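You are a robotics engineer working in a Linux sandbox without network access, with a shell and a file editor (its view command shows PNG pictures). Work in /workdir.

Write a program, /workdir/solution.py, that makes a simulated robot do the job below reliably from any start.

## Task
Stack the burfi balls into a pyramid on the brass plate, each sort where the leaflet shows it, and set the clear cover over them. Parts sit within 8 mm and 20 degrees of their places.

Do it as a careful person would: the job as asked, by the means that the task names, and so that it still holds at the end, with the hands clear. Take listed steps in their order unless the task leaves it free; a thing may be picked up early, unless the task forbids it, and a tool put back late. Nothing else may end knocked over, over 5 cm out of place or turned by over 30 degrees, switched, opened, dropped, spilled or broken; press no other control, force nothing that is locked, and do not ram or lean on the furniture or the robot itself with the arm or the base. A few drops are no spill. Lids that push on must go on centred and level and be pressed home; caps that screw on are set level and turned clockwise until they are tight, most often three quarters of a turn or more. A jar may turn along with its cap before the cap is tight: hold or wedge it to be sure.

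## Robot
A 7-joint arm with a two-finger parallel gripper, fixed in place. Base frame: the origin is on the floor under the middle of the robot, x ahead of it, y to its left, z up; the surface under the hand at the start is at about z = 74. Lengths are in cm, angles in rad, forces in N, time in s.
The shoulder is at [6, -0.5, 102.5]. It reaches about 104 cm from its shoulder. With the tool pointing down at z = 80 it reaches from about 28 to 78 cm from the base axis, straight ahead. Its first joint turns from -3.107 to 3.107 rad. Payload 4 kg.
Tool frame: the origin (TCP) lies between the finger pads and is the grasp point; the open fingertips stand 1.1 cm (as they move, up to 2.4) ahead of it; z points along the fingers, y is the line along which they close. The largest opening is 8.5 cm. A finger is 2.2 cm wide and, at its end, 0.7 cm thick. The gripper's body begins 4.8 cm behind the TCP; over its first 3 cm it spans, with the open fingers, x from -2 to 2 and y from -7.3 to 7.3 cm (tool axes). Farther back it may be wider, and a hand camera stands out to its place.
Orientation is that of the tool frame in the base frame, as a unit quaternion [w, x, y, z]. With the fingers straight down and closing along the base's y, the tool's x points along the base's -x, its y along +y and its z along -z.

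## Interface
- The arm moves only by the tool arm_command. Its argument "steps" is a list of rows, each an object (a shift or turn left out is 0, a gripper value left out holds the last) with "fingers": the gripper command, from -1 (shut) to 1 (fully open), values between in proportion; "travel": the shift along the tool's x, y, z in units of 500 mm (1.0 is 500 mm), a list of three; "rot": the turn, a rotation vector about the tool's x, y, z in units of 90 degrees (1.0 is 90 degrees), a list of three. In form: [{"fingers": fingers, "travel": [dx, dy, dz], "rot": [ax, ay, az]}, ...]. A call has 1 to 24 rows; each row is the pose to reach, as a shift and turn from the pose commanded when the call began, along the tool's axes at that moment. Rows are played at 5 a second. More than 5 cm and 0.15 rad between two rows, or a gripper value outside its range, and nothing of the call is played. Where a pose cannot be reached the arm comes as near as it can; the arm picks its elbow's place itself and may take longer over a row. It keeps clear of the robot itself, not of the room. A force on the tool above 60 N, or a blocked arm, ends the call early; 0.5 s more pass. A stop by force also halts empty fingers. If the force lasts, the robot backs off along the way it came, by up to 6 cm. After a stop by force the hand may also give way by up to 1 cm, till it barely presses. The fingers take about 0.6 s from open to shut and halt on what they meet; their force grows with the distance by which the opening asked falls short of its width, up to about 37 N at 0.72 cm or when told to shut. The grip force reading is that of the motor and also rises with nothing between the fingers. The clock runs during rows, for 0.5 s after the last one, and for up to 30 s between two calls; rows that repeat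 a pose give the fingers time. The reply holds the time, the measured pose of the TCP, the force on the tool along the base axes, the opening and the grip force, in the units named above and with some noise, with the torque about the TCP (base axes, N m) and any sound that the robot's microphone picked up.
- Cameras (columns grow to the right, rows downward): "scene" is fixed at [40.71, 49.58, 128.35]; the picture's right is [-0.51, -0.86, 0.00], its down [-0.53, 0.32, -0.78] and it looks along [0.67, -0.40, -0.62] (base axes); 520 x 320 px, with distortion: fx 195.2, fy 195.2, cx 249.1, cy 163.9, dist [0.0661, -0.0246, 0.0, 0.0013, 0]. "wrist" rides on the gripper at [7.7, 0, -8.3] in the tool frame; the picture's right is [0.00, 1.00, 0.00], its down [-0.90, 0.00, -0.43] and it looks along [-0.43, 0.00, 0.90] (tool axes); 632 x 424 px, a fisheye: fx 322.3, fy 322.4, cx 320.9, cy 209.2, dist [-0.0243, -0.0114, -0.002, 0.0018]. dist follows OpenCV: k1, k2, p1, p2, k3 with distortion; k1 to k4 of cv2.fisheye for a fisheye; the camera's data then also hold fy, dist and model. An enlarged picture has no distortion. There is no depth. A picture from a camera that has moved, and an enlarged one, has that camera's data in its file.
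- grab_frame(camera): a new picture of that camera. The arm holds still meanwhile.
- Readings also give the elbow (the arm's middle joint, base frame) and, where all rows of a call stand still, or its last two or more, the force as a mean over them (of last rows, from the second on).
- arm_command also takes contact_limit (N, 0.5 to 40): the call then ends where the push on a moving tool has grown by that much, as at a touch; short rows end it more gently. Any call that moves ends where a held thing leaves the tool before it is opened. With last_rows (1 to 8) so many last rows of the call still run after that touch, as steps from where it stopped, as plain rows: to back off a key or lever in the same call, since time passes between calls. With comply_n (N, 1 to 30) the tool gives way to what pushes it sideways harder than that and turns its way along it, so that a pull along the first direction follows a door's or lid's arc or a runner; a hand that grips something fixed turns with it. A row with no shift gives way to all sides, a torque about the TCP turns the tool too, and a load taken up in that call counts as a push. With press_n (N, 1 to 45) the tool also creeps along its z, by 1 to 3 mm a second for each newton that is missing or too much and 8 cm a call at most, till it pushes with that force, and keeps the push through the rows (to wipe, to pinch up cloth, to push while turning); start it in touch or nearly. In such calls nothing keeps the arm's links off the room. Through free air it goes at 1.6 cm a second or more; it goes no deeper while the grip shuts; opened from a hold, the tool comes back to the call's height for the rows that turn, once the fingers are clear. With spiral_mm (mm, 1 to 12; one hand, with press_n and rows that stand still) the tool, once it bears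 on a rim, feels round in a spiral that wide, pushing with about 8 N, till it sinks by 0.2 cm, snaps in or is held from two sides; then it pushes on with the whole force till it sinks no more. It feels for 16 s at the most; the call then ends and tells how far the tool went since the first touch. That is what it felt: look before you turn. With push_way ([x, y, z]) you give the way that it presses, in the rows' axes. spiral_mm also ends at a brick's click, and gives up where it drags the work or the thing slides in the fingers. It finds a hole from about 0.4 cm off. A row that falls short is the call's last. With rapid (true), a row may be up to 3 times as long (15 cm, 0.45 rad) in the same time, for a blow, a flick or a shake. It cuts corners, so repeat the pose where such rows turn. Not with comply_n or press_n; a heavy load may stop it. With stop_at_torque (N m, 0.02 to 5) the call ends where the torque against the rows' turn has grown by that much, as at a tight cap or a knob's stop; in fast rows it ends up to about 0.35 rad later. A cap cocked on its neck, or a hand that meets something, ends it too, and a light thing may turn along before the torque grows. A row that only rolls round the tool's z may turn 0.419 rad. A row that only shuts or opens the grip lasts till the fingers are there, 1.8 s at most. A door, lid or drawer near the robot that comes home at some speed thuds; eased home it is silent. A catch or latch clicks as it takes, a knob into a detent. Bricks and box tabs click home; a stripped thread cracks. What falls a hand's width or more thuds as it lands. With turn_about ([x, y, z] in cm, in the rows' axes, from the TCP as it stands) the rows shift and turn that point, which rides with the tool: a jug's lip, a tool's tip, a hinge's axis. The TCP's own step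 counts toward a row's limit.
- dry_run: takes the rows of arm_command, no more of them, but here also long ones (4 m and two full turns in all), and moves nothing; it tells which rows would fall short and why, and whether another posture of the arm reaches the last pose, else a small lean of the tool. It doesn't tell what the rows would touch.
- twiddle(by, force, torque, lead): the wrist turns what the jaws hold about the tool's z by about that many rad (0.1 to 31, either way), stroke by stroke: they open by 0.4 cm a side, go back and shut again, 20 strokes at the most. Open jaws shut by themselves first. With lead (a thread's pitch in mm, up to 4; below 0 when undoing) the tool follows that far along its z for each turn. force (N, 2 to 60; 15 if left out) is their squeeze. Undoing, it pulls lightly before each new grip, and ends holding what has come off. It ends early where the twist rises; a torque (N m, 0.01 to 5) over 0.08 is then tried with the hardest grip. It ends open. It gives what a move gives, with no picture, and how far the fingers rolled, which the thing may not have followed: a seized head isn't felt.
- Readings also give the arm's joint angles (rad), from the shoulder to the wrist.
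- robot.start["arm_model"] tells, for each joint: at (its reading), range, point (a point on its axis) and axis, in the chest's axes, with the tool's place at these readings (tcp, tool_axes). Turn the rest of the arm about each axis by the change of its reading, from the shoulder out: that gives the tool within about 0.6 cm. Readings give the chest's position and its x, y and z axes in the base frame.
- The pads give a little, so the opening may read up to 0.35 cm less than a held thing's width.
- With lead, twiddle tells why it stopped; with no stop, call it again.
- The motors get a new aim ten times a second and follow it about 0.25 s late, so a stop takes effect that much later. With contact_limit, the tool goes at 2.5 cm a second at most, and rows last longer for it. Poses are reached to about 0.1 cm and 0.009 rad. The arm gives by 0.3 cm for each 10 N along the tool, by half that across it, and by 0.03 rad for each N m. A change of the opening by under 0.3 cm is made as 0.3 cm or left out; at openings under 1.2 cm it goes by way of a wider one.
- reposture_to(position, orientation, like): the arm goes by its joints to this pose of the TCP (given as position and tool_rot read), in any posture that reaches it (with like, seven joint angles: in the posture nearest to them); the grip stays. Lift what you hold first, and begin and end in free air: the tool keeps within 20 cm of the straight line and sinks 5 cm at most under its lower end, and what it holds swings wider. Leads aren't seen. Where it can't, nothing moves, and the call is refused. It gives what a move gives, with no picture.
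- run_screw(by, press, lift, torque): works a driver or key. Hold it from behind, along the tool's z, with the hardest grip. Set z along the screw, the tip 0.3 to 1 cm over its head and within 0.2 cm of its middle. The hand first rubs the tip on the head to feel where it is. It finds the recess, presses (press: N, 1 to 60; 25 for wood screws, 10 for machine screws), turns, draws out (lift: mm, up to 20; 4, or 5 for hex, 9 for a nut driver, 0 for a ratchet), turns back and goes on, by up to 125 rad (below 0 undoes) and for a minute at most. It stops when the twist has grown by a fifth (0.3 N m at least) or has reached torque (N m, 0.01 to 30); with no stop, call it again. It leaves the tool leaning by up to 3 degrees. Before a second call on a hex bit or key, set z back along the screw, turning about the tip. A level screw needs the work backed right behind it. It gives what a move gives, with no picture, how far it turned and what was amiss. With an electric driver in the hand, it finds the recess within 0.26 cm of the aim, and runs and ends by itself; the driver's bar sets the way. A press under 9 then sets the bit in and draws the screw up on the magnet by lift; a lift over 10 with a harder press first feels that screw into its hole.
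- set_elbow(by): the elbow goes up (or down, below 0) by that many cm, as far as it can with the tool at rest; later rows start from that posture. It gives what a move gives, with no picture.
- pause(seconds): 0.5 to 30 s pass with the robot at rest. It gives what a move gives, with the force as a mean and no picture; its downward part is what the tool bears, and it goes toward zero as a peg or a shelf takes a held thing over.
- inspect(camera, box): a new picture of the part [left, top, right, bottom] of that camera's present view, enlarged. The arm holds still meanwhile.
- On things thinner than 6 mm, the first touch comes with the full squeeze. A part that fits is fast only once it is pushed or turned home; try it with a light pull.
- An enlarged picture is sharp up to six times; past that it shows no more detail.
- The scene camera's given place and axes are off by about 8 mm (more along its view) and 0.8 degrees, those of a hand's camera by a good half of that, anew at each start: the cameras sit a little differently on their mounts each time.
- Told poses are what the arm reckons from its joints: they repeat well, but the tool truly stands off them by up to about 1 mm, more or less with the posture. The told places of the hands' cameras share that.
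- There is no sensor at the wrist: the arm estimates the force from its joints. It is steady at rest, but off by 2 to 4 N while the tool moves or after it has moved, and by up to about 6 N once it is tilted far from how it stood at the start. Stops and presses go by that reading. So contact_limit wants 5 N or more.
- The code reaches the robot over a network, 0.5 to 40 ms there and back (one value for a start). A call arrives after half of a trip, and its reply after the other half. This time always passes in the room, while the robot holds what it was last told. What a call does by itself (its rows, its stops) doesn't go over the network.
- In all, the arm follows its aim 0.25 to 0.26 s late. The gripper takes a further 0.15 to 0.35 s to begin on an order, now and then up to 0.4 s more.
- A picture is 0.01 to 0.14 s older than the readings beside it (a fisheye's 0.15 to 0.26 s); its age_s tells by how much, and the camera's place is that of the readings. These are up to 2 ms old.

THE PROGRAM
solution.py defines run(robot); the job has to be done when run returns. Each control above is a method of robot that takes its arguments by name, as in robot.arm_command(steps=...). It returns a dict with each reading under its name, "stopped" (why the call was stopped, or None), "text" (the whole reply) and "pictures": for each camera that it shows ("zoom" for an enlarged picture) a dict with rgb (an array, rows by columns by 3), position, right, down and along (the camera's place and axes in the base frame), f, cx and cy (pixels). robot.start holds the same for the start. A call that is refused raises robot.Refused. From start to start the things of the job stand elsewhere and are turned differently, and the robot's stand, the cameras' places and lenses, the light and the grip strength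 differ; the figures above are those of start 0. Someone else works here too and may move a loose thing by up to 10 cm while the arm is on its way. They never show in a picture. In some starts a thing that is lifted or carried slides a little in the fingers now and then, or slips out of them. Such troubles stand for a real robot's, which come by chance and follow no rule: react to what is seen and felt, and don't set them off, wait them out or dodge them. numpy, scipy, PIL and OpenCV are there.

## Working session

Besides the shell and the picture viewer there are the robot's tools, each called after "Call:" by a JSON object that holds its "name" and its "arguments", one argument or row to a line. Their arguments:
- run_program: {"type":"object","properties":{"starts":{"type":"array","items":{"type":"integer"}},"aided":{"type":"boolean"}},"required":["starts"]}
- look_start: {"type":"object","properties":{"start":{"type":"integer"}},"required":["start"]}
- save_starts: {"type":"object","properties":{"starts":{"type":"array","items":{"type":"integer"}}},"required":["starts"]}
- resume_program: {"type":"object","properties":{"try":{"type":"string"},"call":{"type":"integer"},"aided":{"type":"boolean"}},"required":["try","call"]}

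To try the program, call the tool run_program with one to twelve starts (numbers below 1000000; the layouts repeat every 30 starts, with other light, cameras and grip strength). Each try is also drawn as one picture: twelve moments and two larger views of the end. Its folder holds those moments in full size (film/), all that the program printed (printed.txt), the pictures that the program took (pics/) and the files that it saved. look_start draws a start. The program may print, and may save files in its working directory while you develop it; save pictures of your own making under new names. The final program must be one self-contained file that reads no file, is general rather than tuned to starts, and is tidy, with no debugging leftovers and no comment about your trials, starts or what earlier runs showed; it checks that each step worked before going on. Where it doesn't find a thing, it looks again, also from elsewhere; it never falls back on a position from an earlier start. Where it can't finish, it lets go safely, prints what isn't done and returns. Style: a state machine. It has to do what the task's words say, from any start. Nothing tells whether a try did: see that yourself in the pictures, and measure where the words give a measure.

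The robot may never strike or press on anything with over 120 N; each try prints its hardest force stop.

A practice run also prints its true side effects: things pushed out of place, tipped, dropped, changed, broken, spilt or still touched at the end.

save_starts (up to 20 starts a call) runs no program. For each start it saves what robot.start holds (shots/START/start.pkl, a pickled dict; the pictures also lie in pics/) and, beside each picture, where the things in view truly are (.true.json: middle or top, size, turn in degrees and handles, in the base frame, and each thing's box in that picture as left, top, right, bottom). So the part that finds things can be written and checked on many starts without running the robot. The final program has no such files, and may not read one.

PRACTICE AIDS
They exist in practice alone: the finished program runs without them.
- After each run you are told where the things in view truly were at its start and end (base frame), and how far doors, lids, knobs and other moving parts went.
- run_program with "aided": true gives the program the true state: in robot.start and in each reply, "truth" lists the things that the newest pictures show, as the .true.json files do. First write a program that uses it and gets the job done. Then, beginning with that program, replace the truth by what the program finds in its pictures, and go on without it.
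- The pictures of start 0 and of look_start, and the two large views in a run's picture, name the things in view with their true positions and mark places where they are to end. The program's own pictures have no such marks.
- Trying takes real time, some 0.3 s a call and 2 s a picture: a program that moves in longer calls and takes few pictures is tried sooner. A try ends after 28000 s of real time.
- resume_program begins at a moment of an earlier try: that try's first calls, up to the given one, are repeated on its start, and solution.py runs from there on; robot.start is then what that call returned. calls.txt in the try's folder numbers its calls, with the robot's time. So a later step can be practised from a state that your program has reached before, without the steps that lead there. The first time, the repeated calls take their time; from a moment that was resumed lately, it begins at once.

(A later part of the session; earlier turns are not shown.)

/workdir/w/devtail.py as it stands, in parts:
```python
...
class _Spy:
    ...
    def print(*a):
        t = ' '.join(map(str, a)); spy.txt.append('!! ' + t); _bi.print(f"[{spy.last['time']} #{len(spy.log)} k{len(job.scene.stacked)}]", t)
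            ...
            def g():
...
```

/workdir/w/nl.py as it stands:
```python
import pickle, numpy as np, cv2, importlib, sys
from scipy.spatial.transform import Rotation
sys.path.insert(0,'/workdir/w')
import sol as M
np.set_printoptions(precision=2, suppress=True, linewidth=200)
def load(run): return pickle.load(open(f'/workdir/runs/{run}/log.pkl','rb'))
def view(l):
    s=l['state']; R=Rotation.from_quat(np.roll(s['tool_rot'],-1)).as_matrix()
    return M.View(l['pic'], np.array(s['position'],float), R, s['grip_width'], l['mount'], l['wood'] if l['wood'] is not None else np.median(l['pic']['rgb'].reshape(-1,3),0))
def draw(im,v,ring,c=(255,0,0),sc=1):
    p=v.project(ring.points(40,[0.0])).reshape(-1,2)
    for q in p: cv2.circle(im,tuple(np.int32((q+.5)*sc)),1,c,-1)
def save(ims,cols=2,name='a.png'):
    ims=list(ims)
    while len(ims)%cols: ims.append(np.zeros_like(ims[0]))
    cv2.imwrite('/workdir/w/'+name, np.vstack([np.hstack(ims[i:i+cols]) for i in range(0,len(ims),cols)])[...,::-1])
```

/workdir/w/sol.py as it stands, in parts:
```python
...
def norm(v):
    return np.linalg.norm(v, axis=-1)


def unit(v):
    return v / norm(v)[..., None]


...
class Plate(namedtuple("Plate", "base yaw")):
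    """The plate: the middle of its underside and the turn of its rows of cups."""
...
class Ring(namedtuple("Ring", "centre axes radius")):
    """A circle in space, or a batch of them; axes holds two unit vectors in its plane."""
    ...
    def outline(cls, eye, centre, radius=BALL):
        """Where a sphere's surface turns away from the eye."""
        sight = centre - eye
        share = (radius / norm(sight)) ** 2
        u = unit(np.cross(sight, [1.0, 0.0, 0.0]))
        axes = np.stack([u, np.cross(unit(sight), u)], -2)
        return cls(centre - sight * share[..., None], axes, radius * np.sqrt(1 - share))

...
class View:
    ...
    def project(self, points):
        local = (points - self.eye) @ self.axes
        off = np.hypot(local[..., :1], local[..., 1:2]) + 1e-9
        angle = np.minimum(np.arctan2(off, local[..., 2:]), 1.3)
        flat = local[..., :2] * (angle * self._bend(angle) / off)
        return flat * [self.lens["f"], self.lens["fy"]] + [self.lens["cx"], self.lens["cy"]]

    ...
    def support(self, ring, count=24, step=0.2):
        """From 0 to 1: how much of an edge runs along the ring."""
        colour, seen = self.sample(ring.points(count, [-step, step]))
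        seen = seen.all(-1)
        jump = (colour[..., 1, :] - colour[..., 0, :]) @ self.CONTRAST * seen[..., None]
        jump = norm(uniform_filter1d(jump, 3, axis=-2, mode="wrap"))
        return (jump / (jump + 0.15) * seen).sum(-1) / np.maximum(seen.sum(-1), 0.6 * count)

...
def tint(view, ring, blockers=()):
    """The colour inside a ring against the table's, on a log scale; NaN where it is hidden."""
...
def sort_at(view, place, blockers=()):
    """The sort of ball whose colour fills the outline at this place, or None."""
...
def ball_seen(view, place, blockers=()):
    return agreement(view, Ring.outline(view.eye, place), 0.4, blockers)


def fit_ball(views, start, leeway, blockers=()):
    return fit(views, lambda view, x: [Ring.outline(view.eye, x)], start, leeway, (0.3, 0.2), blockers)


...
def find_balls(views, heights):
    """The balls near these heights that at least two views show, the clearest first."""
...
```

Call:
{"name": "run_program", "arguments": {
  "starts": [31,32,33,34,35,36,37,38,39,40,41,42],
  "aided": true
}}

```text
start 31: the program ran to its end; ended at 489 s after 292 calls; force stops 0; side effects: none; picture: runs/010_start31/film.png
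truly, at the start (base frame, cm): brass plate middle [59.8, -1.5, 74.8], turned -95.0 degrees; peanut burfi ball middle [55.0, 32.7, 76.0], turned 64.0 degrees; peanut burfi ball middle [59.9, 30.1, 76.0], turned 17.0 degrees; peanut burfi ball middle [65.0, 26.9, 76.0], turned -104.0 degrees; peanut burfi ball middle [51.7, 27.5, 76.0], turned -37.0 degrees; peanut burfi ball middle [57.2, 24.6, 76.0], turned -158.0 degrees; sesame burfi ball middle [55.5, -19.9, 76.0], turned -96.0 degrees; sesame burfi ball middle [56.8, -25.4, 76.0], turned 79.0 degrees; sesame burfi ball middle [63.3, -26.7, 76.0], turned 14.0 degrees; sesame burfi ball middle [67.1, -22.5, 76.0], turned -49.0 degrees; peanut burfi ball middle [61.9, 21.4, 76.0], turned 56.0 degrees; peanut burfi ball middle [48.4, 22.7, 76.0], turned 79.0 degrees; peanut burfi ball middle [54.1, 19.6, 76.0], turned -98.0 degrees; peanut burfi ball middle [59.1, 16.3, 76.0], turned -39.0 degrees; coconut burfi ball middle [61.4, -21.1, 76.0], turned -175.0 degrees; clear cover middle [54.7, -49.7, 80.1], turned -143.0 degrees
truly, at the end (base frame, cm): brass plate middle [59.8, -1.5, 74.8], turned -95.0 degrees; peanut burfi ball middle [58.1, 0.4, 78.0], turned 14.0 degrees; peanut burfi ball middle [61.4, -3.4, 78.0], turned -33.0 degrees; peanut burfi ball middle [61.7, 0.1, 78.0], turned 162.0 degrees; peanut burfi ball middle [57.9, -3.2, 78.0], turned -135.0 degrees; peanut burfi ball middle [60.1, 2.1, 76.0], turned 138.0 degrees; sesame burfi ball middle [63.7, 1.8, 76.0], turned 161.0 degrees; sesame burfi ball middle [56.5, 2.4, 76.0], turned 71.0 degrees; sesame burfi ball middle [55.9, -4.8, 76.0], turned -87.0 degrees; sesame burfi ball middle [63.1, -5.4, 76.0], turned -66.0 degrees; peanut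 burfi ball middle [56.2, -1.2, 76.0], turned 23.0 degrees; peanut burfi ball middle [59.5, -5.1, 76.0], turned 5.0 degrees; coconut burfi ball middle [59.8, -1.5, 80.0], turned 130.0 degrees; clear cover middle [59.8, -1.5, 80.5], turned -99.0 degrees; steel tray middle [56.9, 24.7, 74.6], turned -121.0 degrees; steel tray middle [60.7, -23.5, 74.6], turned -103.0 degrees
[488.6 #107 k14] Done: the pyramid stands under its cover.

start 32: the program ran to its end; ended at 543 s after 318 calls; force stops 0; side effects: none; picture: runs/010_start32/film.png
truly, at the start (base frame, cm): brass plate middle [57.9, -7.6, 74.8], turned -88.0 degrees; peanut burfi ball middle [57.7, 26.3, 76.0], turned 92.0 degrees; peanut burfi ball middle [63.3, 26.2, 76.0], turned 45.0 degrees; peanut burfi ball middle [69.3, 25.8, 76.0], turned -76.0 degrees; peanut burfi ball middle [57.3, 20.2, 76.0], turned -9.0 degrees; peanut burfi ball middle [63.5, 20.1, 76.0], turned -130.0 degrees; sesame burfi ball middle [56.8, -23.8, 76.0], turned -86.0 degrees; sesame burfi ball middle [59.0, -29.0, 76.0], turned 88.0 degrees; sesame burfi ball middle [65.6, -29.2, 76.0], turned 24.0 degrees; sesame burfi ball middle [68.6, -24.3, 76.0], turned -39.0 degrees; peanut burfi ball middle [69.1, 19.6, 76.0], turned 84.0 degrees; peanut burfi ball middle [56.6, 14.4, 76.0], turned 107.0 degrees; peanut burfi ball middle [63.1, 14.2, 76.0], turned -70.0 degrees; peanut burfi ball middle [69.0, 13.7, 76.0], turned -11.0 degrees; coconut burfi ball middle [62.7, -24.0, 76.0], turned -165.0 degrees; clear cover middle [60.4, -50.1, 80.1], turned 87.0 degrees
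truly, at the end (base frame, cm): brass plate middle [57.9, -7.6, 74.8], turned -88.0 degrees; peanut burfi ball middle [56.1, -9.5, 77.9], turned 4.0 degrees; peanut burfi ball middle [59.7, -9.4, 78.0], turned 2.0 degrees; peanut burfi ball middle [56.1, -5.8, 78.0], turned -116.0 degrees; peanut burfi ball middle [57.7, -4.0, 76.0], turned -77.0 degrees; peanut burfi ball middle [58.0, -11.2, 76.0], turned 155.0 degrees; sesame burfi ball middle [61.3, -3.9, 76.0], turned -178.0 degrees; sesame burfi ball middle [54.2, -4.1, 76.0], turned 90.0 degrees; sesame burfi ball middle [54.4, -11.3, 76.0], turned -67.0 degrees; sesame burfi ball middle [61.6, -11.1, 76.0], turned -47.0 degrees; peanut burfi ball middle [59.6, -5.8, 78.0], turned -2.0 degrees; peanut burfi ball middle [61.5, -7.5, 76.0], turned -95.0 degrees; peanut burfi ball middle [54.3, -7.7, 76.0], turned -37.0 degrees; coconut burfi ball middle [57.9, -7.7, 79.9], turned 144.0 degrees; clear cover middle [58.0, -7.5, 80.5], turned 122.0 degrees; steel tray middle [62.4, -26.5, 74.6], turned -93.0 degrees
[396.4 #88 k12] choose: no peanut ball in sight
[543.0 #118 k14] Done: the pyramid stands under its cover.

start 33: the program ran to its end; ended at 979 s after 532 calls; force stops 0; side effects: none; picture: runs/010_start33/film.png
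truly, at the start (base frame, cm): brass plate middle [71.2, 13.4, 74.8], turned -173.0 degrees; peanut burfi ball middle [60.9, 43.8, 76.0], turned 93.0 degrees; peanut burfi ball middle [66.4, 43.9, 76.0], turned 46.0 degrees; peanut burfi ball middle [72.4, 43.6, 76.0], turned -75.0 degrees; peanut burfi ball middle [60.6, 37.7, 76.0], turned -8.0 degrees; peanut burfi ball middle [66.8, 37.8, 76.0], turned -129.0 degrees; sesame burfi ball middle [57.1, -4.4, 76.0], turned -93.0 degrees; sesame burfi ball middle [58.7, -9.8, 76.0], turned 82.0 degrees; sesame burfi ball middle [65.2, -10.8, 76.0], turned 17.0 degrees; sesame burfi ball middle [68.8, -6.3, 76.0], turned -46.0 degrees; peanut burfi ball middle [72.4, 37.3, 76.0], turned 85.0 degrees; peanut burfi ball middle [60.0, 31.9, 76.0], turned 108.0 degrees; peanut burfi ball middle [66.5, 31.9, 76.0], turned -69.0 degrees; peanut burfi ball middle [72.5, 31.4, 76.0], turned -10.0 degrees; coconut burfi ball middle [63.0, -5.3, 76.0], turned -172.0 degrees; clear cover middle [64.9, -31.0, 80.1], turned -33.0 degrees
truly, at the end (base frame, cm): brass plate middle [71.2, 13.4, 74.8], turned -173.0 degrees; peanut burfi ball middle [73.3, 11.8, 78.0], turned 57.0 degrees; peanut burfi ball middle [66.4, 43.9, 76.0], turned 46.0 degrees; peanut burfi ball middle [69.7, 11.4, 78.0], turned -142.0 degrees; peanut burfi ball middle [72.8, 15.4, 78.0], turned -90.0 degrees; sesame burfi ball middle [68.1, 9.4, 76.0], turned -18.0 degrees; sesame burfi ball middle [67.2, 16.6, 76.0], turned 7.0 degrees; sesame burfi ball middle [74.4, 17.4, 76.0], turned -153.0 degrees; peanut burfi ball middle [70.8, 17.0, 76.0], turned 19.0 degrees; peanut burfi ball middle [67.6, 13.0, 76.0], turned 86.0 degrees; peanut burfi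 ball middle [71.2, 13.4, 76.0], turned -67.0 degrees; coconut burfi ball middle [63.0, -5.3, 76.0], turned -172.0 degrees; clear cover middle [64.9, -31.0, 80.1], turned -33.0 degrees
[374.0 #82 k11] choose: no peanut ball in sight
[409.6 #89 k11] find_plate: no plate in sight
[457.2 #100 k11] choose: no peanut ball in sight
[503.8 #111 k11] choose: no peanut ball in sight
[544.8 #118 k11] find_plate: no plate in sight
[598.2 #131 k11] choose: no peanut ball in sight
[675.9 #148 k12] choose: no peanut ball in sight
[710.4 #155 k12] find_plate: no plate in sight
[756.5 #166 k12] choose: no peanut ball in sight
[802.2 #177 k12] choose: no peanut ball in sight
[842.4 #184 k12] find_plate: no plate in sight
[889.0 #195 k12] choose: no peanut ball in sight
[934.0 #206 k12] choose: no peanut ball in sight
[975.5 #213 k12] find_plate: no plate in sight
[978.7 #213 k12] Not done: balls still to be stacked: peanut, coconut
[978.7 #213 k12] Not done: the cover isn't set.

start 34: the program ran to its end; ended at 494 s after 292 calls; force stops 0; side effects: none; picture: runs/010_start34/film.png
truly, at the start (base frame, cm): brass plate middle [59.1, -1.5, 74.8], turned -100.0 degrees; peanut burfi ball middle [53.8, 31.0, 76.0], turned 91.0 degrees; peanut burfi ball middle [59.4, 30.9, 76.0], turned 44.0 degrees; peanut burfi ball middle [65.4, 30.4, 76.0], turned -77.0 degrees; peanut burfi ball middle [53.3, 24.9, 76.0], turned -10.0 degrees; peanut burfi ball middle [59.5, 24.8, 76.0], turned -131.0 degrees; sesame burfi ball middle [50.2, -19.5, 76.0], turned -100.0 degrees; sesame burfi ball middle [51.1, -25.1, 76.0], turned 75.0 degrees; sesame burfi ball middle [57.5, -26.8, 76.0], turned 11.0 degrees; sesame burfi ball middle [61.6, -22.8, 76.0],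 turned -53.0 degrees; peanut burfi ball middle [65.1, 24.2, 76.0], turned 83.0 degrees; peanut burfi ball middle [52.5, 19.2, 76.0], turned 106.0 degrees; peanut burfi ball middle [59.0, 18.9, 76.0], turned -71.0 degrees; peanut burfi ball middle [65.0, 18.3, 76.0], turned -12.0 degrees; coconut burfi ball middle [55.9, -21.1, 76.0], turned -179.0 degrees; clear cover middle [59.6, -46.7, 80.1], turned -174.0 degrees
truly, at the end (base frame, cm): brass plate middle [59.1, -1.5, 74.8], turned -100.0 degrees; peanut burfi ball middle [57.7, 0.6, 78.0], turned 37.0 degrees; peanut burfi ball middle [57.0, -3.0, 78.0], turned -57.0 degrees; peanut burfi ball middle [60.5, -3.7, 78.0], turned -131.0 degrees; peanut burfi ball middle [61.2, -0.1, 78.0], turned -111.0 degrees; peanut burfi ball middle [59.7, 2.0, 76.0], turned 153.0 degrees; sesame burfi ball middle [63.3, 1.4, 76.0], turned 154.0 degrees; sesame burfi ball middle [56.2, 2.6, 76.0], turned 64.0 degrees; sesame burfi ball middle [54.9, -4.4, 76.0], turned -95.0 degrees; sesame burfi ball middle [62.0, -5.7, 76.0], turned -73.0 degrees; peanut burfi ball middle [58.4, -5.1, 76.0], turned 6.0 degrees; peanut burfi ball middle [55.6, -0.9, 76.0], turned 67.0 degrees; coconut burfi ball middle [59.0, -1.6, 79.9], turned 121.0 degrees; clear cover middle [59.2, -1.7, 80.5], turned -135.0 degrees; steel tray middle [55.1, -23.4, 74.6], turned -106.0 degrees; leaflet middle [85.3, -1.5, 87.3], turned -91.0 degrees
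[494.2 #107 k14] Done: the pyramid stands under its cover.

start 35: the program ran to its end; ended at 494 s after 293 calls; force stops 0; side effects: none; picture: runs/010_start35/film.png
truly, at the start (base frame, cm): brass plate middle [48.4, 4.1, 74.8], turned 94.0 degrees; peanut burfi ball middle [54.0, 33.6, 76.0], turned 104.0 degrees; peanut burfi ball middle [59.4, 34.7, 76.0], turned 56.0 degrees; peanut burfi ball middle [65.4, 35.5, 76.0], turned -64.0 degrees; peanut burfi ball middle [54.7, 27.5, 76.0], turned 3.0 degrees; peanut burfi ball middle [60.8, 28.7, 76.0], turned -119.0 degrees; sesame burfi ball middle [46.3, -16.0, 76.0], turned -71.0 degrees; sesame burfi ball middle [49.8, -20.4, 76.0], turned 104.0 degrees; sesame burfi ball middle [56.2, -18.8, 76.0], turned 40.0 degrees; sesame burfi ball middle [57.8, -13.3, 76.0], turned -24.0 degrees; peanut burfi ball middle [66.5, 29.3, 76.0], turned 96.0 degrees; peanut burfi ball middle [55.2, 21.7, 76.0], turned 118.0 degrees; peanut burfi ball middle [61.6, 22.9, 76.0], turned -59.0 degrees; peanut burfi ball middle [67.6, 23.5, 76.0], turned 0.0 degrees; coconut burfi ball middle [52.0, -14.5, 76.0], turned -150.0 degrees; clear cover middle [56.6, -42.6, 80.1], turned -143.0 degrees
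truly, at the end (base frame, cm): brass plate middle [48.4, 4.1, 74.8], turned 94.0 degrees; peanut burfi ball middle [50.1, 6.0, 77.9], turned 54.0 degrees; peanut burfi ball middle [50.3, 2.4, 78.0], turned 13.0 degrees; peanut burfi ball middle [46.5, 5.7, 78.0], turned -105.0 degrees; peanut burfi ball middle [44.8, 3.8, 76.0], turned -21.0 degrees; peanut burfi ball middle [48.7, 0.5, 76.0], turned -178.0 degrees; sesame burfi ball middle [52.3, 0.7, 76.0], turned -76.0 degrees; sesame burfi ball middle [45.1, 0.2, 76.0], turned 11.0 degrees; sesame burfi ball middle [44.6, 7.4, 76.0], turned 34.0 degrees; sesame burfi ball middle [51.7, 7.9, 76.0], turned -120.0 degrees; peanut burfi ball middle [46.7, 2.1, 77.9], turned 11.0 degrees; peanut burfi ball middle [48.4, 4.0, 76.0], turned 64.0 degrees; peanut burfi ball middle [52.0, 4.3, 76.0], turned -85.0 degrees; peanut burfi ball middle [48.1, 7.6, 76.0], turned -61.0 degrees; coconut burfi ball middle [48.4, 4.0, 79.9], turned 160.0 degrees; clear cover middle [48.4, 4.1, 80.5], turned -97.0 degrees
[493.8 #107 k14] Done: the pyramid stands under its cover.

start 36: the program ran to its end; ended at 566 s after 327 calls; force stops 0; side effects: none; picture: runs/010_start36/film.png
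truly, at the start (base frame, cm): brass plate middle [60.0, -1.9, 74.8], turned 171.0 degrees; peanut burfi ball middle [56.8, 29.1, 76.0], turned 97.0 degrees; peanut burfi ball middle [62.3, 29.6, 76.0], turned 49.0 degrees; peanut burfi ball middle [68.3, 29.7, 76.0], turned -71.0 degrees; peanut burfi ball middle [56.8, 23.0, 76.0], turned -4.0 degrees; peanut burfi ball middle [63.0, 23.5, 76.0], turned -125.0 degrees; sesame burfi ball middle [58.6, -20.2, 76.0], turned -84.0 degrees; sesame burfi ball middle [61.1, -25.3, 76.0], turned 91.0 degrees; sesame burfi ball middle [67.7, -25.2, 76.0], turned 27.0 degrees; sesame burfi ball middle [70.5, -20.2, 76.0], turned -37.0 degrees; peanut burfi ball middle [68.7, 23.4, 76.0], turned 89.0 degrees; peanut burfi ball middle [56.6, 17.2, 76.0], turned 111.0 degrees; peanut burfi ball middle [63.1, 17.6, 76.0], turned -65.0 degrees; peanut burfi ball middle [69.1, 17.5, 76.0], turned -7.0 degrees; coconut burfi ball middle [64.6, -20.1, 76.0], turned -163.0 degrees; clear cover middle [73.2, -44.2, 80.1], turned 120.0 degrees
truly, at the end (base frame, cm): brass plate middle [60.0, -1.9, 74.8], turned 171.0 degrees; peanut burfi ball middle [57.9, -3.4, 77.9], turned -1.0 degrees; peanut burfi ball middle [61.5, -4.0, 77.9], turned -10.0 degrees; peanut burfi ball middle [58.5, 0.2, 77.9], turned -131.0 degrees; peanut burfi ball middle [60.6, 1.7, 76.0], turned -79.0 degrees; peanut burfi ball middle [59.4, -5.4, 76.0], turned 160.0 degrees; sesame burfi ball middle [64.1, 1.1, 76.0], turned 171.0 degrees; sesame burfi ball middle [57.0, 2.3, 76.0], turned 77.0 degrees; sesame burfi ball middle [55.8, -4.9, 76.0], turned -78.0 degrees; sesame burfi ball middle [63.0, -6.1, 76.0], turned -59.0 degrees; peanut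 burfi ball middle [62.0, -0.4, 78.0], turned -10.0 degrees; peanut burfi ball middle [60.0, -1.9, 76.0], turned 47.0 degrees; peanut burfi ball middle [63.6, -2.4, 76.0], turned -101.0 degrees; peanut burfi ball middle [56.4, -1.3, 76.0], turned -46.0 degrees; coconut burfi ball middle [60.0, -1.9, 79.9], turned 132.0 degrees; clear cover middle [59.9, -1.9, 80.5], turned 150.0 degrees
[471.0 #103 k14] carry_cover: stopped in row 8: the held thing left the tool; the commanded pose is now the measured one
[565.7 #121 k14] Done: the pyramid stands under its cover.

start 37: the program ran to its end; ended at 539 s after 319 calls; force stops 0; side effects: none; picture: runs/010_start37/film.png
truly, at the start (base frame, cm): brass plate middle [66.3, 13.6, 74.8], turned -77.0 degrees; peanut burfi ball middle [52.8, 46.0, 76.0], turned 90.0 degrees; peanut burfi ball middle [58.4, 45.8, 76.0], turned 43.0 degrees; peanut burfi ball middle [64.4, 45.2, 76.0], turned -78.0 degrees; peanut burfi ball middle [52.2, 39.9, 76.0], turned -11.0 degrees; peanut burfi ball middle [58.4, 39.7, 76.0], turned -132.0 degrees; sesame burfi ball middle [59.1, -4.4, 76.0], turned -83.0 degrees; sesame burfi ball middle [61.6, -9.5, 76.0], turned 92.0 degrees; sesame burfi ball middle [68.2, -9.2, 76.0], turned 28.0 degrees; sesame burfi ball middle [71.0, -4.2, 76.0], turned -36.0 degrees; peanut burfi ball middle [64.0, 38.9, 76.0], turned 82.0 degrees; peanut burfi ball middle [51.3, 34.2, 76.0], turned 105.0 degrees; peanut burfi ball middle [57.8, 33.8, 76.0], turned -72.0 degrees; peanut burfi ball middle [63.7, 33.0, 76.0], turned -13.0 degrees; coconut burfi ball middle [65.0, -4.2, 76.0], turned -162.0 degrees; clear cover middle [65.8, -28.7, 80.1], turned 51.0 degrees
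truly, at the end (base frame, cm): brass plate middle [66.3, 13.6, 74.8], turned -77.0 degrees; peanut burfi ball middle [68.4, 12.2, 78.0], turned 56.0 degrees; peanut burfi ball middle [65.0, 11.4, 78.0], turned -29.0 degrees; peanut burfi ball middle [67.7, 15.7, 77.9], turned 179.0 degrees; peanut burfi ball middle [67.1, 10.0, 76.0], turned -68.0 degrees; peanut burfi ball middle [64.1, 14.9, 78.0], turned -171.0 degrees; sesame burfi ball middle [70.6, 10.8, 76.0], turned -96.0 degrees; sesame burfi ball middle [63.6, 9.2, 76.0], turned -7.0 degrees; sesame burfi ball middle [62.0, 16.3, 76.0], turned 18.0 degrees; sesame burfi ball middle [69.0, 17.9, 76.0], turned -138.0 degrees; peanut burfi ball middle [62.8, 12.7, 76.0], turned 63.0 degrees; peanut burfi ball middle [65.5, 17.0, 76.0], turned 53.0 degrees; peanut burfi ball middle [69.8, 14.3, 76.0], turned -89.0 degrees; coconut burfi ball middle [66.3, 13.6, 79.9], turned 144.0 degrees; clear cover middle [66.3, 13.3, 80.5], turned 89.0 degrees; steel tray middle [64.9, -6.7, 74.6], turned -89.0 degrees
[395.3 #88 k12] choose: no peanut ball in sight
[539.2 #118 k14] Done: the pyramid stands under its cover.

start 38: the program ran to its end; ended at 542 s after 319 calls; force stops 0; side effects: none; picture: runs/010_start38/film.png
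truly, at the start (base frame, cm): brass plate middle [59.9, 14.5, 74.8], turned 0.0 degrees; peanut burfi ball middle [53.8, 46.8, 76.0], turned 85.0 degrees; peanut burfi ball middle [59.3, 46.0, 76.0], turned 37.0 degrees; peanut burfi ball middle [65.1, 44.8, 76.0], turned -83.0 degrees; peanut burfi ball middle [52.5, 40.8, 76.0], turned -17.0 degrees; peanut burfi ball middle [58.7, 39.9, 76.0], turned -138.0 degrees; sesame burfi ball middle [50.3, -8.2, 76.0], turned -72.0 degrees; sesame burfi ball middle [53.7, -12.8, 76.0], turned 102.0 degrees; sesame burfi ball middle [60.2, -11.3, 76.0], turned 38.0 degrees; sesame burfi ball middle [61.9, -5.9, 76.0], turned -25.0 degrees; peanut burfi ball middle [64.2, 38.6, 76.0], turned 76.0 degrees; peanut burfi ball middle [51.1, 35.2, 76.0], turned 99.0 degrees; peanut burfi ball middle [57.5, 34.2, 76.0], turned -78.0 degrees; peanut burfi ball middle [63.3, 32.8, 76.0], turned -19.0 degrees; coconut burfi ball middle [56.1, -7.0, 76.0], turned -151.0 degrees; clear cover middle [57.5, -31.0, 80.1], turned -69.0 degrees
truly, at the end (base frame, cm): brass plate middle [59.9, 14.5, 74.8], turned 0.0 degrees; peanut burfi ball middle [58.1, 16.3, 77.9], turned 36.0 degrees; peanut burfi ball middle [61.7, 12.7, 77.9], turned -2.0 degrees; peanut burfi ball middle [58.1, 12.7, 77.9], turned 165.0 degrees; peanut burfi ball middle [61.7, 16.3, 78.0], turned -13.0 degrees; peanut burfi ball middle [59.9, 10.9, 76.0], turned 163.0 degrees; sesame burfi ball middle [63.5, 10.9, 76.0], turned -89.0 degrees; sesame burfi ball middle [56.3, 10.9, 76.0], turned 0.0 degrees; sesame burfi ball middle [56.3, 18.1, 76.0], turned 23.0 degrees; sesame burfi ball middle [63.5, 18.1, 76.0], turned -140.0 degrees; peanut burfi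 ball middle [59.9, 18.1, 76.0], turned 9.0 degrees; peanut burfi ball middle [56.3, 14.5, 76.0], turned 77.0 degrees; peanut burfi ball middle [63.5, 14.5, 76.0], turned -105.0 degrees; coconut burfi ball middle [59.9, 14.5, 79.9], turned -127.0 degrees; clear cover middle [59.9, 14.4, 80.5], turned -23.0 degrees; steel tray middle [56.4, -9.5, 74.6], turned -79.0 degrees
[227.6 #52 k6] check_stack: the stack doesn't look as it should
[541.8 #118 k14] Done: the pyramid stands under its cover.

start 39: the program ran to its end; ended at 503 s after 295 calls; force stops 0; side effects: none; picture: runs/010_start39/film.png
truly, at the start (base frame, cm): brass plate middle [52.1, 12.6, 74.8], turned -86.0 degrees; peanut burfi ball middle [42.7, 41.6, 76.0], turned 94.0 degrees; peanut burfi ball middle [48.3, 41.8, 76.0], turned 46.0 degrees; peanut burfi ball middle [54.2, 41.5, 76.0], turned -74.0 degrees; peanut burfi ball middle [42.4, 35.5, 76.0], turned -7.0 degrees; peanut burfi ball middle [48.6, 35.7, 76.0], turned -129.0 degrees; sesame burfi ball middle [51.3, -5.3, 76.0], turned -82.0 degrees; sesame burfi ball middle [53.9, -10.3, 76.0], turned 93.0 degrees; sesame burfi ball middle [60.5, -9.9, 76.0], turned 29.0 degrees; sesame burfi ball middle [63.2, -4.9, 76.0], turned -35.0 degrees; peanut burfi ball middle [54.3, 35.3, 76.0], turned 86.0 degrees; peanut burfi ball middle [41.9, 29.7, 76.0], turned 108.0 degrees; peanut burfi ball middle [48.4, 29.8, 76.0], turned -69.0 degrees; peanut burfi ball middle [54.4, 29.4, 76.0], turned -10.0 degrees; coconut burfi ball middle [57.3, -5.0, 76.0], turned -161.0 degrees; clear cover middle [77.7, -28.1, 80.1], turned -58.0 degrees
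truly, at the end (base frame, cm): brass plate middle [52.1, 12.6, 74.8], turned -86.0 degrees; peanut burfi ball middle [50.1, 14.2, 77.9], turned 53.0 degrees; peanut burfi ball middle [54.0, 10.9, 77.9], turned 3.0 degrees; peanut burfi ball middle [50.4, 10.6, 78.0], turned -159.0 degrees; peanut burfi ball middle [53.7, 14.5, 77.9], turned -91.0 degrees; peanut burfi ball middle [52.3, 9.0, 76.0], turned 170.0 degrees; sesame burfi ball middle [55.4, 16.5, 76.0], turned 167.0 degrees; sesame burfi ball middle [48.2, 15.9, 76.0], turned 76.0 degrees; sesame burfi ball middle [48.7, 8.7, 76.0], turned -81.0 degrees; sesame burfi ball middle [55.9, 9.2, 76.0], turned -55.0 degrees; peanut burfi ball middle [51.8, 16.2, 76.0], turned 27.0 degrees; peanut burfi ball middle [48.5, 12.3, 76.0], turned 82.0 degrees; peanut burfi ball middle [55.7, 12.9, 76.0], turned -91.0 degrees; coconut burfi ball middle [52.1, 12.5, 79.9], turned 136.0 degrees; clear cover middle [52.1, 12.7, 80.5], turned -21.0 degrees; steel tray middle [48.3, 35.7, 74.6], turned -92.0 degrees
[503.3 #107 k14] Done: the pyramid stands under its cover.

start 40: the program ran to its end; ended at 488 s after 293 calls; force stops 0; side effects: none; picture: runs/010_start40/film.png
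truly, at the start (base frame, cm): brass plate middle [56.3, 7.9, 74.8], turned 4.0 degrees; peanut burfi ball middle [45.5, 41.5, 76.0], turned 66.0 degrees; peanut burfi ball middle [50.5, 39.0, 76.0], turned 18.0 degrees; peanut burfi ball middle [55.7, 36.0, 76.0], turned -102.0 degrees; peanut burfi ball middle [42.4, 36.2, 76.0], turned -35.0 degrees; peanut burfi ball middle [48.0, 33.4, 76.0], turned -156.0 degrees; sesame burfi ball middle [52.7, -8.8, 76.0], turned -83.0 degrees; sesame burfi ball middle [55.2, -13.9, 76.0], turned 91.0 degrees; sesame burfi ball middle [61.8, -13.7, 76.0], turned 27.0 degrees; sesame burfi ball middle [64.6, -8.8, 76.0], turned -36.0 degrees; peanut burfi ball middle [52.8, 30.4, 76.0], turned 58.0 degrees; peanut burfi ball middle [39.2, 31.3, 76.0], turned 80.0 degrees; peanut burfi ball middle [45.0, 28.3, 76.0], turned -96.0 degrees; peanut burfi ball middle [50.1, 25.2, 76.0], turned -38.0 degrees; coconut burfi ball middle [58.7, -8.7, 76.0], turned -162.0 degrees; clear cover middle [42.6, -36.2, 80.1], turned 124.0 degrees
truly, at the end (base frame, cm): brass plate middle [56.3, 7.9, 74.8], turned 4.0 degrees; peanut burfi ball middle [54.4, 9.5, 77.9], turned 25.0 degrees; peanut burfi ball middle [58.3, 6.2, 78.0], turned -26.0 degrees; peanut burfi ball middle [56.6, 4.3, 76.0], turned -162.0 degrees; peanut burfi ball middle [54.6, 6.0, 77.9], turned -124.0 degrees; peanut burfi ball middle [56.1, 11.5, 76.0], turned 141.0 degrees; sesame burfi ball middle [59.7, 11.7, 76.0], turned 170.0 degrees; sesame burfi ball middle [52.5, 11.2, 76.0], turned 82.0 degrees; sesame burfi ball middle [53.0, 4.0, 76.0], turned -76.0 degrees; sesame burfi ball middle [60.2, 4.5, 76.0], turned -56.0 degrees; peanut burfi ball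 middle [58.0, 9.8, 78.0], turned 26.0 degrees; peanut burfi ball middle [52.7, 7.6, 76.0], turned -117.0 degrees; coconut burfi ball middle [56.4, 7.8, 79.9], turned 137.0 degrees; clear cover middle [56.3, 7.8, 80.5], turned 177.0 degrees; steel tray middle [58.5, -11.2, 74.6], turned -90.0 degrees; steel tray middle [47.7, 33.5, 74.6], turned -120.0 degrees
[488.1 #107 k14] Done: the pyramid stands under its cover.

start 41: the program ran to its end; ended at 853 s after 487 calls; force stops 0; side effects: none; picture: runs/010_start41/film.png
truly, at the start (base frame, cm): brass plate middle [71.2, 7.7, 74.8], turned -93.0 degrees; peanut burfi ball middle [55.7, 36.5, 76.0], turned 107.0 degrees; peanut burfi ball middle [61.1, 37.9, 76.0], turned 59.0 degrees; peanut burfi ball middle [67.0, 39.0, 76.0], turned -61.0 degrees; peanut burfi ball middle [56.8, 30.5, 76.0], turned 6.0 degrees; peanut burfi ball middle [62.8, 32.1, 76.0], turned -115.0 degrees; sesame burfi ball middle [57.1, -9.3, 76.0], turned -81.0 degrees; sesame burfi ball middle [59.8, -14.3, 76.0], turned 93.0 degrees; sesame burfi ball middle [66.4, -13.9, 76.0], turned 29.0 degrees; sesame burfi ball middle [69.0, -8.8, 76.0], turned -34.0 degrees; peanut burfi ball middle [68.4, 32.9, 76.0], turned 99.0 degrees; peanut burfi ball middle [57.6, 24.7, 76.0], turned 121.0 degrees; peanut burfi ball middle [63.9, 26.3, 76.0], turned -56.0 degrees; peanut burfi ball middle [69.8, 27.2, 76.0], turned 3.0 degrees; coconut burfi ball middle [63.1, -9.0, 76.0], turned -160.0 degrees; clear cover middle [86.6, -24.5, 80.1], turned 159.0 degrees
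truly, at the end (base frame, cm): brass plate middle [71.2, 7.7, 74.8], turned -93.0 degrees; peanut burfi ball middle [72.9, 5.7, 77.9], turned 54.0 degrees; peanut burfi ball middle [69.3, 5.9, 77.9], turned 12.0 degrees; peanut burfi ball middle [73.1, 9.4, 78.0], turned -154.0 degrees; peanut burfi ball middle [71.0, 4.0, 76.0], turned -62.0 degrees; peanut burfi ball middle [71.3, 11.3, 76.0], turned -120.0 degrees; sesame burfi ball middle [74.6, 3.8, 76.0], turned -97.0 degrees; sesame burfi ball middle [67.4, 4.2, 76.0], turned -15.0 degrees; sesame burfi ball middle [67.8, 11.4, 76.0], turned 9.0 degrees; sesame burfi ball middle [75.0, 11.0, 76.0], turned -150.0 degrees; peanut burfi ball middle [67.6, 7.8, 76.0], turned 68.0 degrees; peanut burfi ball middle [74.8, 7.5, 76.0], turned 87.0 degrees; peanut burfi ball middle [69.5, 9.5, 77.9], turned -35.0 degrees; coconut burfi ball middle [71.2, 7.6, 79.8], turned 133.0 degrees; clear cover middle [86.6, -24.5, 80.1], turned 159.0 degrees; steel tray middle [63.0, -11.5, 74.6], turned -88.0 degrees
[403.6 #88 k12] choose: no peanut ball in sight
[504.1 #111 k14] aim_cover: no cover in sight
[546.6 #122 k14] aim_cover: no cover in sight
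[604.5 #135 k14] aim_cover: the cover isn't where it was
[651.7 #146 k14] aim_cover: no cover in sight
[696.2 #157 k14] aim_cover: no cover in sight
[754.4 #170 k14] aim_cover: the cover isn't where it was
[801.6 #181 k14] aim_cover: no cover in sight
[847.1 #192 k14] aim_cover: no cover in sight
[853.0 #192 k14] Not done: the cover isn't set.

start 42: the program ran to its end; ended at 548 s after 318 calls; force stops 0; side effects: none; picture: runs/010_start42/film.png
truly, at the start (base frame, cm): brass plate middle [63.0, 2.8, 74.8], turned -85.0 degrees; peanut burfi ball middle [50.3, 35.0, 76.0], turned 115.0 degrees; peanut burfi ball middle [55.5, 37.1, 76.0], turned 67.0 degrees; peanut burfi ball middle [61.2, 39.0, 76.0], turned -53.0 degrees; peanut burfi ball middle [52.3, 29.2, 76.0], turned 13.0 degrees; peanut burfi ball middle [58.0, 31.5, 76.0], turned -108.0 degrees; sesame burfi ball middle [50.9, -14.6, 76.0], turned -89.0 degrees; sesame burfi ball middle [52.9, -19.9, 76.0], turned 86.0 degrees; sesame burfi ball middle [59.5, -20.4, 76.0], turned 21.0 degrees; sesame burfi ball middle [62.7, -15.7, 76.0], turned -42.0 degrees; peanut burfi ball middle [63.4, 33.1, 76.0], turned 107.0 degrees; peanut burfi ball middle [53.8, 23.6, 76.0], turned 129.0 degrees; peanut burfi ball middle [59.9, 25.9, 76.0], turned -48.0 degrees; peanut burfi ball middle [65.6, 27.7, 76.0], turned 11.0 degrees; coconut burfi ball middle [56.9, -15.0, 76.0], turned -168.0 degrees; clear cover middle [53.8, -37.1, 80.1], turned -17.0 degrees
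truly, at the end (base frame, cm): brass plate middle [63.0, 2.8, 74.8], turned -85.0 degrees; peanut burfi ball middle [61.3, 0.8, 77.9], turned 24.0 degrees; peanut burfi ball middle [65.0, 1.2, 77.9], turned 33.0 degrees; peanut burfi ball middle [61.0, 4.5, 78.0], turned -86.0 degrees; peanut burfi ball middle [62.7, 6.4, 76.0], turned -42.0 degrees; peanut burfi ball middle [63.3, -0.8, 76.0], turned -168.0 degrees; sesame burfi ball middle [66.9, -0.5, 76.0], turned -96.0 degrees; sesame burfi ball middle [59.7, -1.1, 76.0], turned -7.0 degrees; sesame burfi ball middle [59.1, 6.1, 76.0], turned 16.0 degrees; sesame burfi ball middle [66.3, 6.7, 76.0], turned -148.0 degrees; peanut burfi ball middle [64.6, 4.7, 78.0], turned 23.0 degrees; peanut burfi ball middle [63.0, 2.8, 76.0], turned 73.0 degrees; peanut burfi ball middle [66.6, 3.1, 76.0], turned -67.0 degrees; peanut burfi ball middle [59.4, 2.5, 76.0], turned -12.0 degrees; coconut burfi ball middle [62.9, 2.7, 79.9], turned 143.0 degrees; clear cover middle [63.1, 2.8, 80.5], turned 23.0 degrees
[400.5 #88 k12] choose: no peanut ball in sight
[547.6 #118 k14] Done: the pyramid stands under its cover.
```

```bash
cd /workdir/w; cat >> nl.py <<'EOF'
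def tballs(l): return [(t['name'].split()[0],np.array(t['centre'])) for t in l['truth'] if 'ball' in t['name']]
def groups(L,tag):
    out=[];cur=[]
    for l in L+[dict(tag=None)]:
        if l['tag']==tag: cur.append(l)
        elif cur: out.append(cur);cur=[]
    return out
def alltruth(ls):
    B=[]
    for l in ls:
        for s,p in tballs(l):
            if not any(np.linalg.norm(p-q)<1 for _,q in B): B.append((s,p))
    return B
EOF
cat > d4.py <<'EOF'
from nl import *
ims=[]
for s in [32,33,37,41,42]:
    L=load(f'010_start{s}'); g=groups(L,'survey')[0]; vs=[view(l) for l in g]
    found=M.find_balls(vs,[M.REST])
    for sort,p in alltruth(g):
        if not any(M.norm(b.place-p)<1 for b in found):
            print(s,'missed',sort,p, g[0]['wood'])
            for v,l in zip(vs,g):
                r=M.Ring.outline(v.eye,p); t=M.tint(v,r)
                if np.isnan(t.light): continue
                q=M.fit_ball([v],p,M.LEVEL)
                print('   steep %.2f sup %.2f seen %.2f'%(M.unit(v.eye-p)[2],v.support(r),M.ball_seen(v,q)),M.sort_at(v,q),np.array(M.tint(v,M.Ring.outline(v.eye,q))),q-p)
                c=v.project(p).astype(int)
                im=np.pad(l['pic']['rgb'],((40,40),(40,40),(0,0)))[c[1]:c[1]+80,c[0]:c[0]+80]
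                if im.shape[:2]==(80,80): ims.append(cv2.resize(im,None,fx=2,fy=2))
save(ims,10)
EOF
python d4.py
```

```text
32 missed peanut [69.3 25.8 76. ] [167. 146.  91.]
   steep 0.87 sup 0.85 seen 1.00 peanut [-0.15  0.1   0.14  0.04 -0.36] [-0.05 -0.06 -0.  ]
   steep 0.61 sup 0.71 seen 0.82 None [-0.44  0.1   0.14  0.04 -1.06] [-0.12 -0.05 -0.  ]
33 missed peanut [60.9 43.8 76. ] [159. 145.  96.]
   steep 0.84 sup 0.80 seen 0.93 None [-0.23  0.08  0.09  0.02 -0.49] [-0.1  -0.05 -0.  ]
   steep 0.73 sup 0.70 seen 0.97 peanut [-0.38  0.07  0.21  0.03 -0.56] [ 0.17  0.01 -0.  ]
33 missed peanut [66.4 43.9 76. ] [159. 145.  96.]
   steep 0.78 sup 0.79 seen 0.75 peanut [-0.26  0.08  0.1   0.03 -0.66] [-0.04  0.02 -0.  ]
37 missed peanut [58.4 39.7 76. ] [184. 150.  92.]
   steep 0.89 sup 0.82 seen 1.00 peanut [-0.32  0.12  0.19  0.05 -0.57] [0.11 0.02 0.  ]
41 missed peanut [69.8 27.2 76. ] [177. 144.  84.]
   steep 0.85 sup 0.81 seen 0.97 peanut [-0.3   0.1   0.14  0.05 -0.6 ] [ 0.02 -0.14 -0.  ]
   steep 0.61 sup 0.68 seen 0.64 peanut [-0.47  0.07  0.07  0.03 -0.94] [ 0.08 -0.22  0.  ]
42 missed peanut [61.2 39.  76. ] [133. 114.  73.]
   steep 0.86 sup 0.84 seen 1.00 peanut [-0.1   0.08  0.12  0.04 -0.27] [-0.04  0.03 -0.  ]
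```

View /workdir/w/a.png

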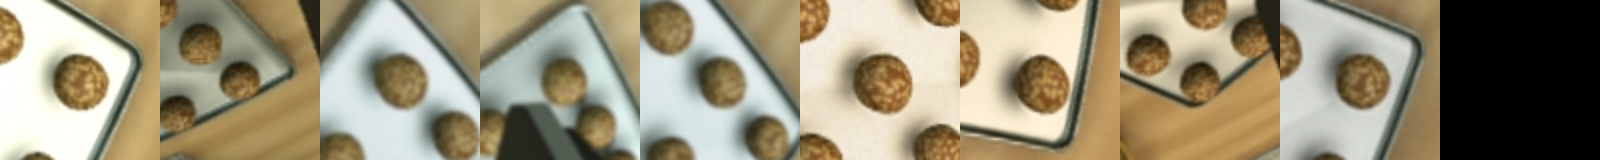

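```bash
cd /workdir/w; cat > d5.py <<'EOF'
from nl import *
import collections
R=collections.defaultdict(list)
for s in range(31,43):
    L=load(f'010_start{s}')
    for l in L:
        if l['tag'] not in('survey','aim','check_stack','review'): continue
        v=view(l); B=tballs(l); plate=M.Plate(*l['plate'])
        for sort,p in B:
            on=M.norm((p-plate.base)[:2])<9
            if M.unit(v.eye-p)[2]<0.55: continue
            if on and l['tag'] in('survey','aim'): continue
            bl=[q for _,q in B if M.norm(q-v.eye)<M.norm(p-v.eye)-0.5 and (q[2]>p[2]+1)]
            t=M.tint(v,M.Ring.outline(v.eye,p),bl)
            if np.isnan(t.light): continue
            R[sort,'plate' if on else l['tag'] if l['tag']=='survey' else 'near'].append([*t,s,M.sort_at(v,p,bl)==sort])
for k in sorted(R):
    a=np.array(R[k],float); print(k,len(a),'ok %.3f'%a[:,6].mean())
    for q in (0.2,2,50,98,99.8): print('   ',q,np.percentile(a[:,:5],q,axis=0).round(3))
    print('   per start', {s:round(a[a[:,5]==s,6].mean(),2) for s in range(31,43)})
EOF
python d5.py 2>&1 | sed 's/np.float64//g'
```

```text
/workdir/w/d5.py:20: RuntimeWarning: Mean of empty slice.
  print('   per start', {s:round(a[a[:,5]==s,6].mean(),2) for s in range(31,43)})
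numpy/_core/_methods.py:144: RuntimeWarning: invalid value encountered in scalar divide
  ret = ret.dtype.type(ret / rcount)
('coconut', 'near') 299 ok 1.000
    0.2 [-0.05 -0.22 -0.32  0.01 -1.36]
    2 [ 0.04 -0.19 -0.3   0.01 -0.56]
    50 [ 0.27 -0.16 -0.27  0.02 -0.17]
    98 [ 0.45 -0.14 -0.24  0.04  0.15]
    99.8 [ 0.49 -0.13 -0.22  0.04  0.2 ]
   per start {31: (1.0), 32: (1.0), 33: (1.0), 34: (1.0), 35: (1.0), 36: (1.0), 37: (1.0), 38: (1.0), 39: (1.0), 40: (1.0), 41: (1.0), 42: (1.0)}
('coconut', 'plate') 35 ok 1.000
    0.2 [ 0.09 -0.19 -0.31  0.01 -0.17]
    2 [ 0.11 -0.19 -0.31  0.01 -0.14]
    50 [ 0.3  -0.15 -0.3   0.02  0.08]
    98 [ 0.45 -0.14 -0.26  0.03  0.22]
    99.8 [ 0.46 -0.14 -0.25  0.03  0.22]
   per start {31: (1.0), 32: (1.0), 33: (nan), 34: (1.0), 35: (1.0), 36: (1.0), 37: (1.0), 38: (1.0), 39: (1.0), 40: (1.0), 41: (1.0), 42: (1.0)}
('coconut', 'survey') 115 ok 1.000
    0.2 [-0.03 -0.21 -0.31  0.02 -0.71]
    2 [ 0.06 -0.2  -0.31  0.02 -0.61]
    50 [ 0.25 -0.17 -0.28  0.02 -0.2 ]
    98 [ 0.42 -0.15 -0.25  0.04  0.1 ]
    99.8 [ 0.46 -0.14 -0.25  0.04  0.16]
   per start {31: (1.0), 32: (1.0), 33: (1.0), 34: (1.0), 35: (1.0), 36: (1.0), 37: (1.0), 38: (1.0), 39: (1.0), 40: (1.0), 41: (1.0), 42: (1.0)}
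('peanut', 'near') 1178 ok 0.998
    0.2 [-0.67  0.05  0.06  0.03 -0.99]
    2 [-0.52  0.07  0.1   0.03 -0.88]
    50 [-0.23  0.11  0.15  0.05 -0.39]
    98 [-0.05  0.16  0.22  0.07 -0.11]
    99.8 [-0.01  0.18  0.26  0.08 -0.06]
   per start {31: (1.0), 32: (0.99), 33: (1.0), 34: (1.0), 35: (1.0), 36: (1.0), 37: (1.0), 38: (0.99), 39: (1.0), 40: (1.0), 41: (1.0), 42: (1.0)}
('peanut', 'plate') 1342 ok 0.958
    0.2 [-1.11  0.07  0.02  0.04 -1.28]
    2 [-0.7   0.09  0.07  0.04 -1.12]
    50 [-0.32  0.12  0.14  0.06 -0.45]
    98 [-0.12  0.18  0.19  0.08 -0.17]
    99.8 [-0.06  0.2   0.21  0.09 -0.09]
   per start {31: (0.99), 32: (0.95), 33: (0.97), 34: (0.99), 35: (0.95), 36: (0.92), 37: (0.98), 38: (0.99), 39: (0.96), 40: (0.95), 41: (0.94), 42: (0.96)}
('peanut', 'survey') 338 ok 0.956
    0.2 [-1.04 -0.03 -0.02  0.02 -1.36]
    2 [-0.52  0.05  0.07  0.02 -1.02]
    50 [-0.19  0.1   0.14  0.04 -0.42]
    98 [-0.03  0.14  0.18  0.05 -0.09]
    99.8 [-0.01  0.15  0.23  0.06 -0.07]
   per start {31: (1.0), 32: (0.86), 33: (0.89), 34: (1.0), 35: (1.0), 36: (0.97), 37: (0.95), 38: (1.0), 39: (1.0), 40: (1.0), 41: (0.89), 42: (0.96)}
('sesame', 'near') 600 ok 1.000
    0.2 [-1.56 -0.13 -0.25  0.03 -2.28]
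    2 [-1.49 -0.12 -0.24  0.04 -2.16]
    50 [-1.18 -0.07 -0.19  0.06 -1.72]
    98 [-0.94 -0.   -0.11  0.07 -1.28]
    99.8 [-0.88  0.03 -0.05  0.08 -1.17]
   per start {31: (1.0), 32: (1.0), 33: (1.0), 34: (1.0), 35: (1.0), 36: (1.0), 37: (1.0), 38: (1.0), 39: (1.0), 40: (1.0), 41: (1.0), 42: (1.0)}
('sesame', 'plate') 595 ok 0.956
    0.2 [-1.47 -0.11 -0.28  0.04 -1.87]
    2 [-1.34 -0.11 -0.26  0.04 -1.75]
    50 [-1.08 -0.05 -0.22  0.07 -1.4 ]
    98 [-0.9   0.12 -0.15  0.1  -1.11]
    99.8 [-0.86  0.14 -0.13  0.11 -1.04]
   per start {31: (1.0), 32: (0.93), 33: (1.0), 34: (1.0), 35: (1.0), 36: (1.0), 37: (0.88), 38: (0.88), 39: (1.0), 40: (1.0), 41: (0.89), 42: (1.0)}
('sesame', 'survey') 210 ok 1.000
    0.2 [-1.54 -0.14 -0.26  0.03 -2.21]
    2 [-1.38 -0.13 -0.24  0.04 -2.12]
    50 [-1.12 -0.08 -0.21  0.05 -1.59]
    98 [-0.96 -0.04 -0.16  0.07 -1.3 ]
    99.8 [-0.93 -0.01 -0.13  0.07 -1.26]
   per start {31: (1.0), 32: (1.0), 33: (1.0), 34: (1.0), 35: (1.0), 36: (1.0), 37: (1.0), 38: (1.0), 39: (1.0), 40: (1.0), 41: (1.0), 42: (1.0)}
```

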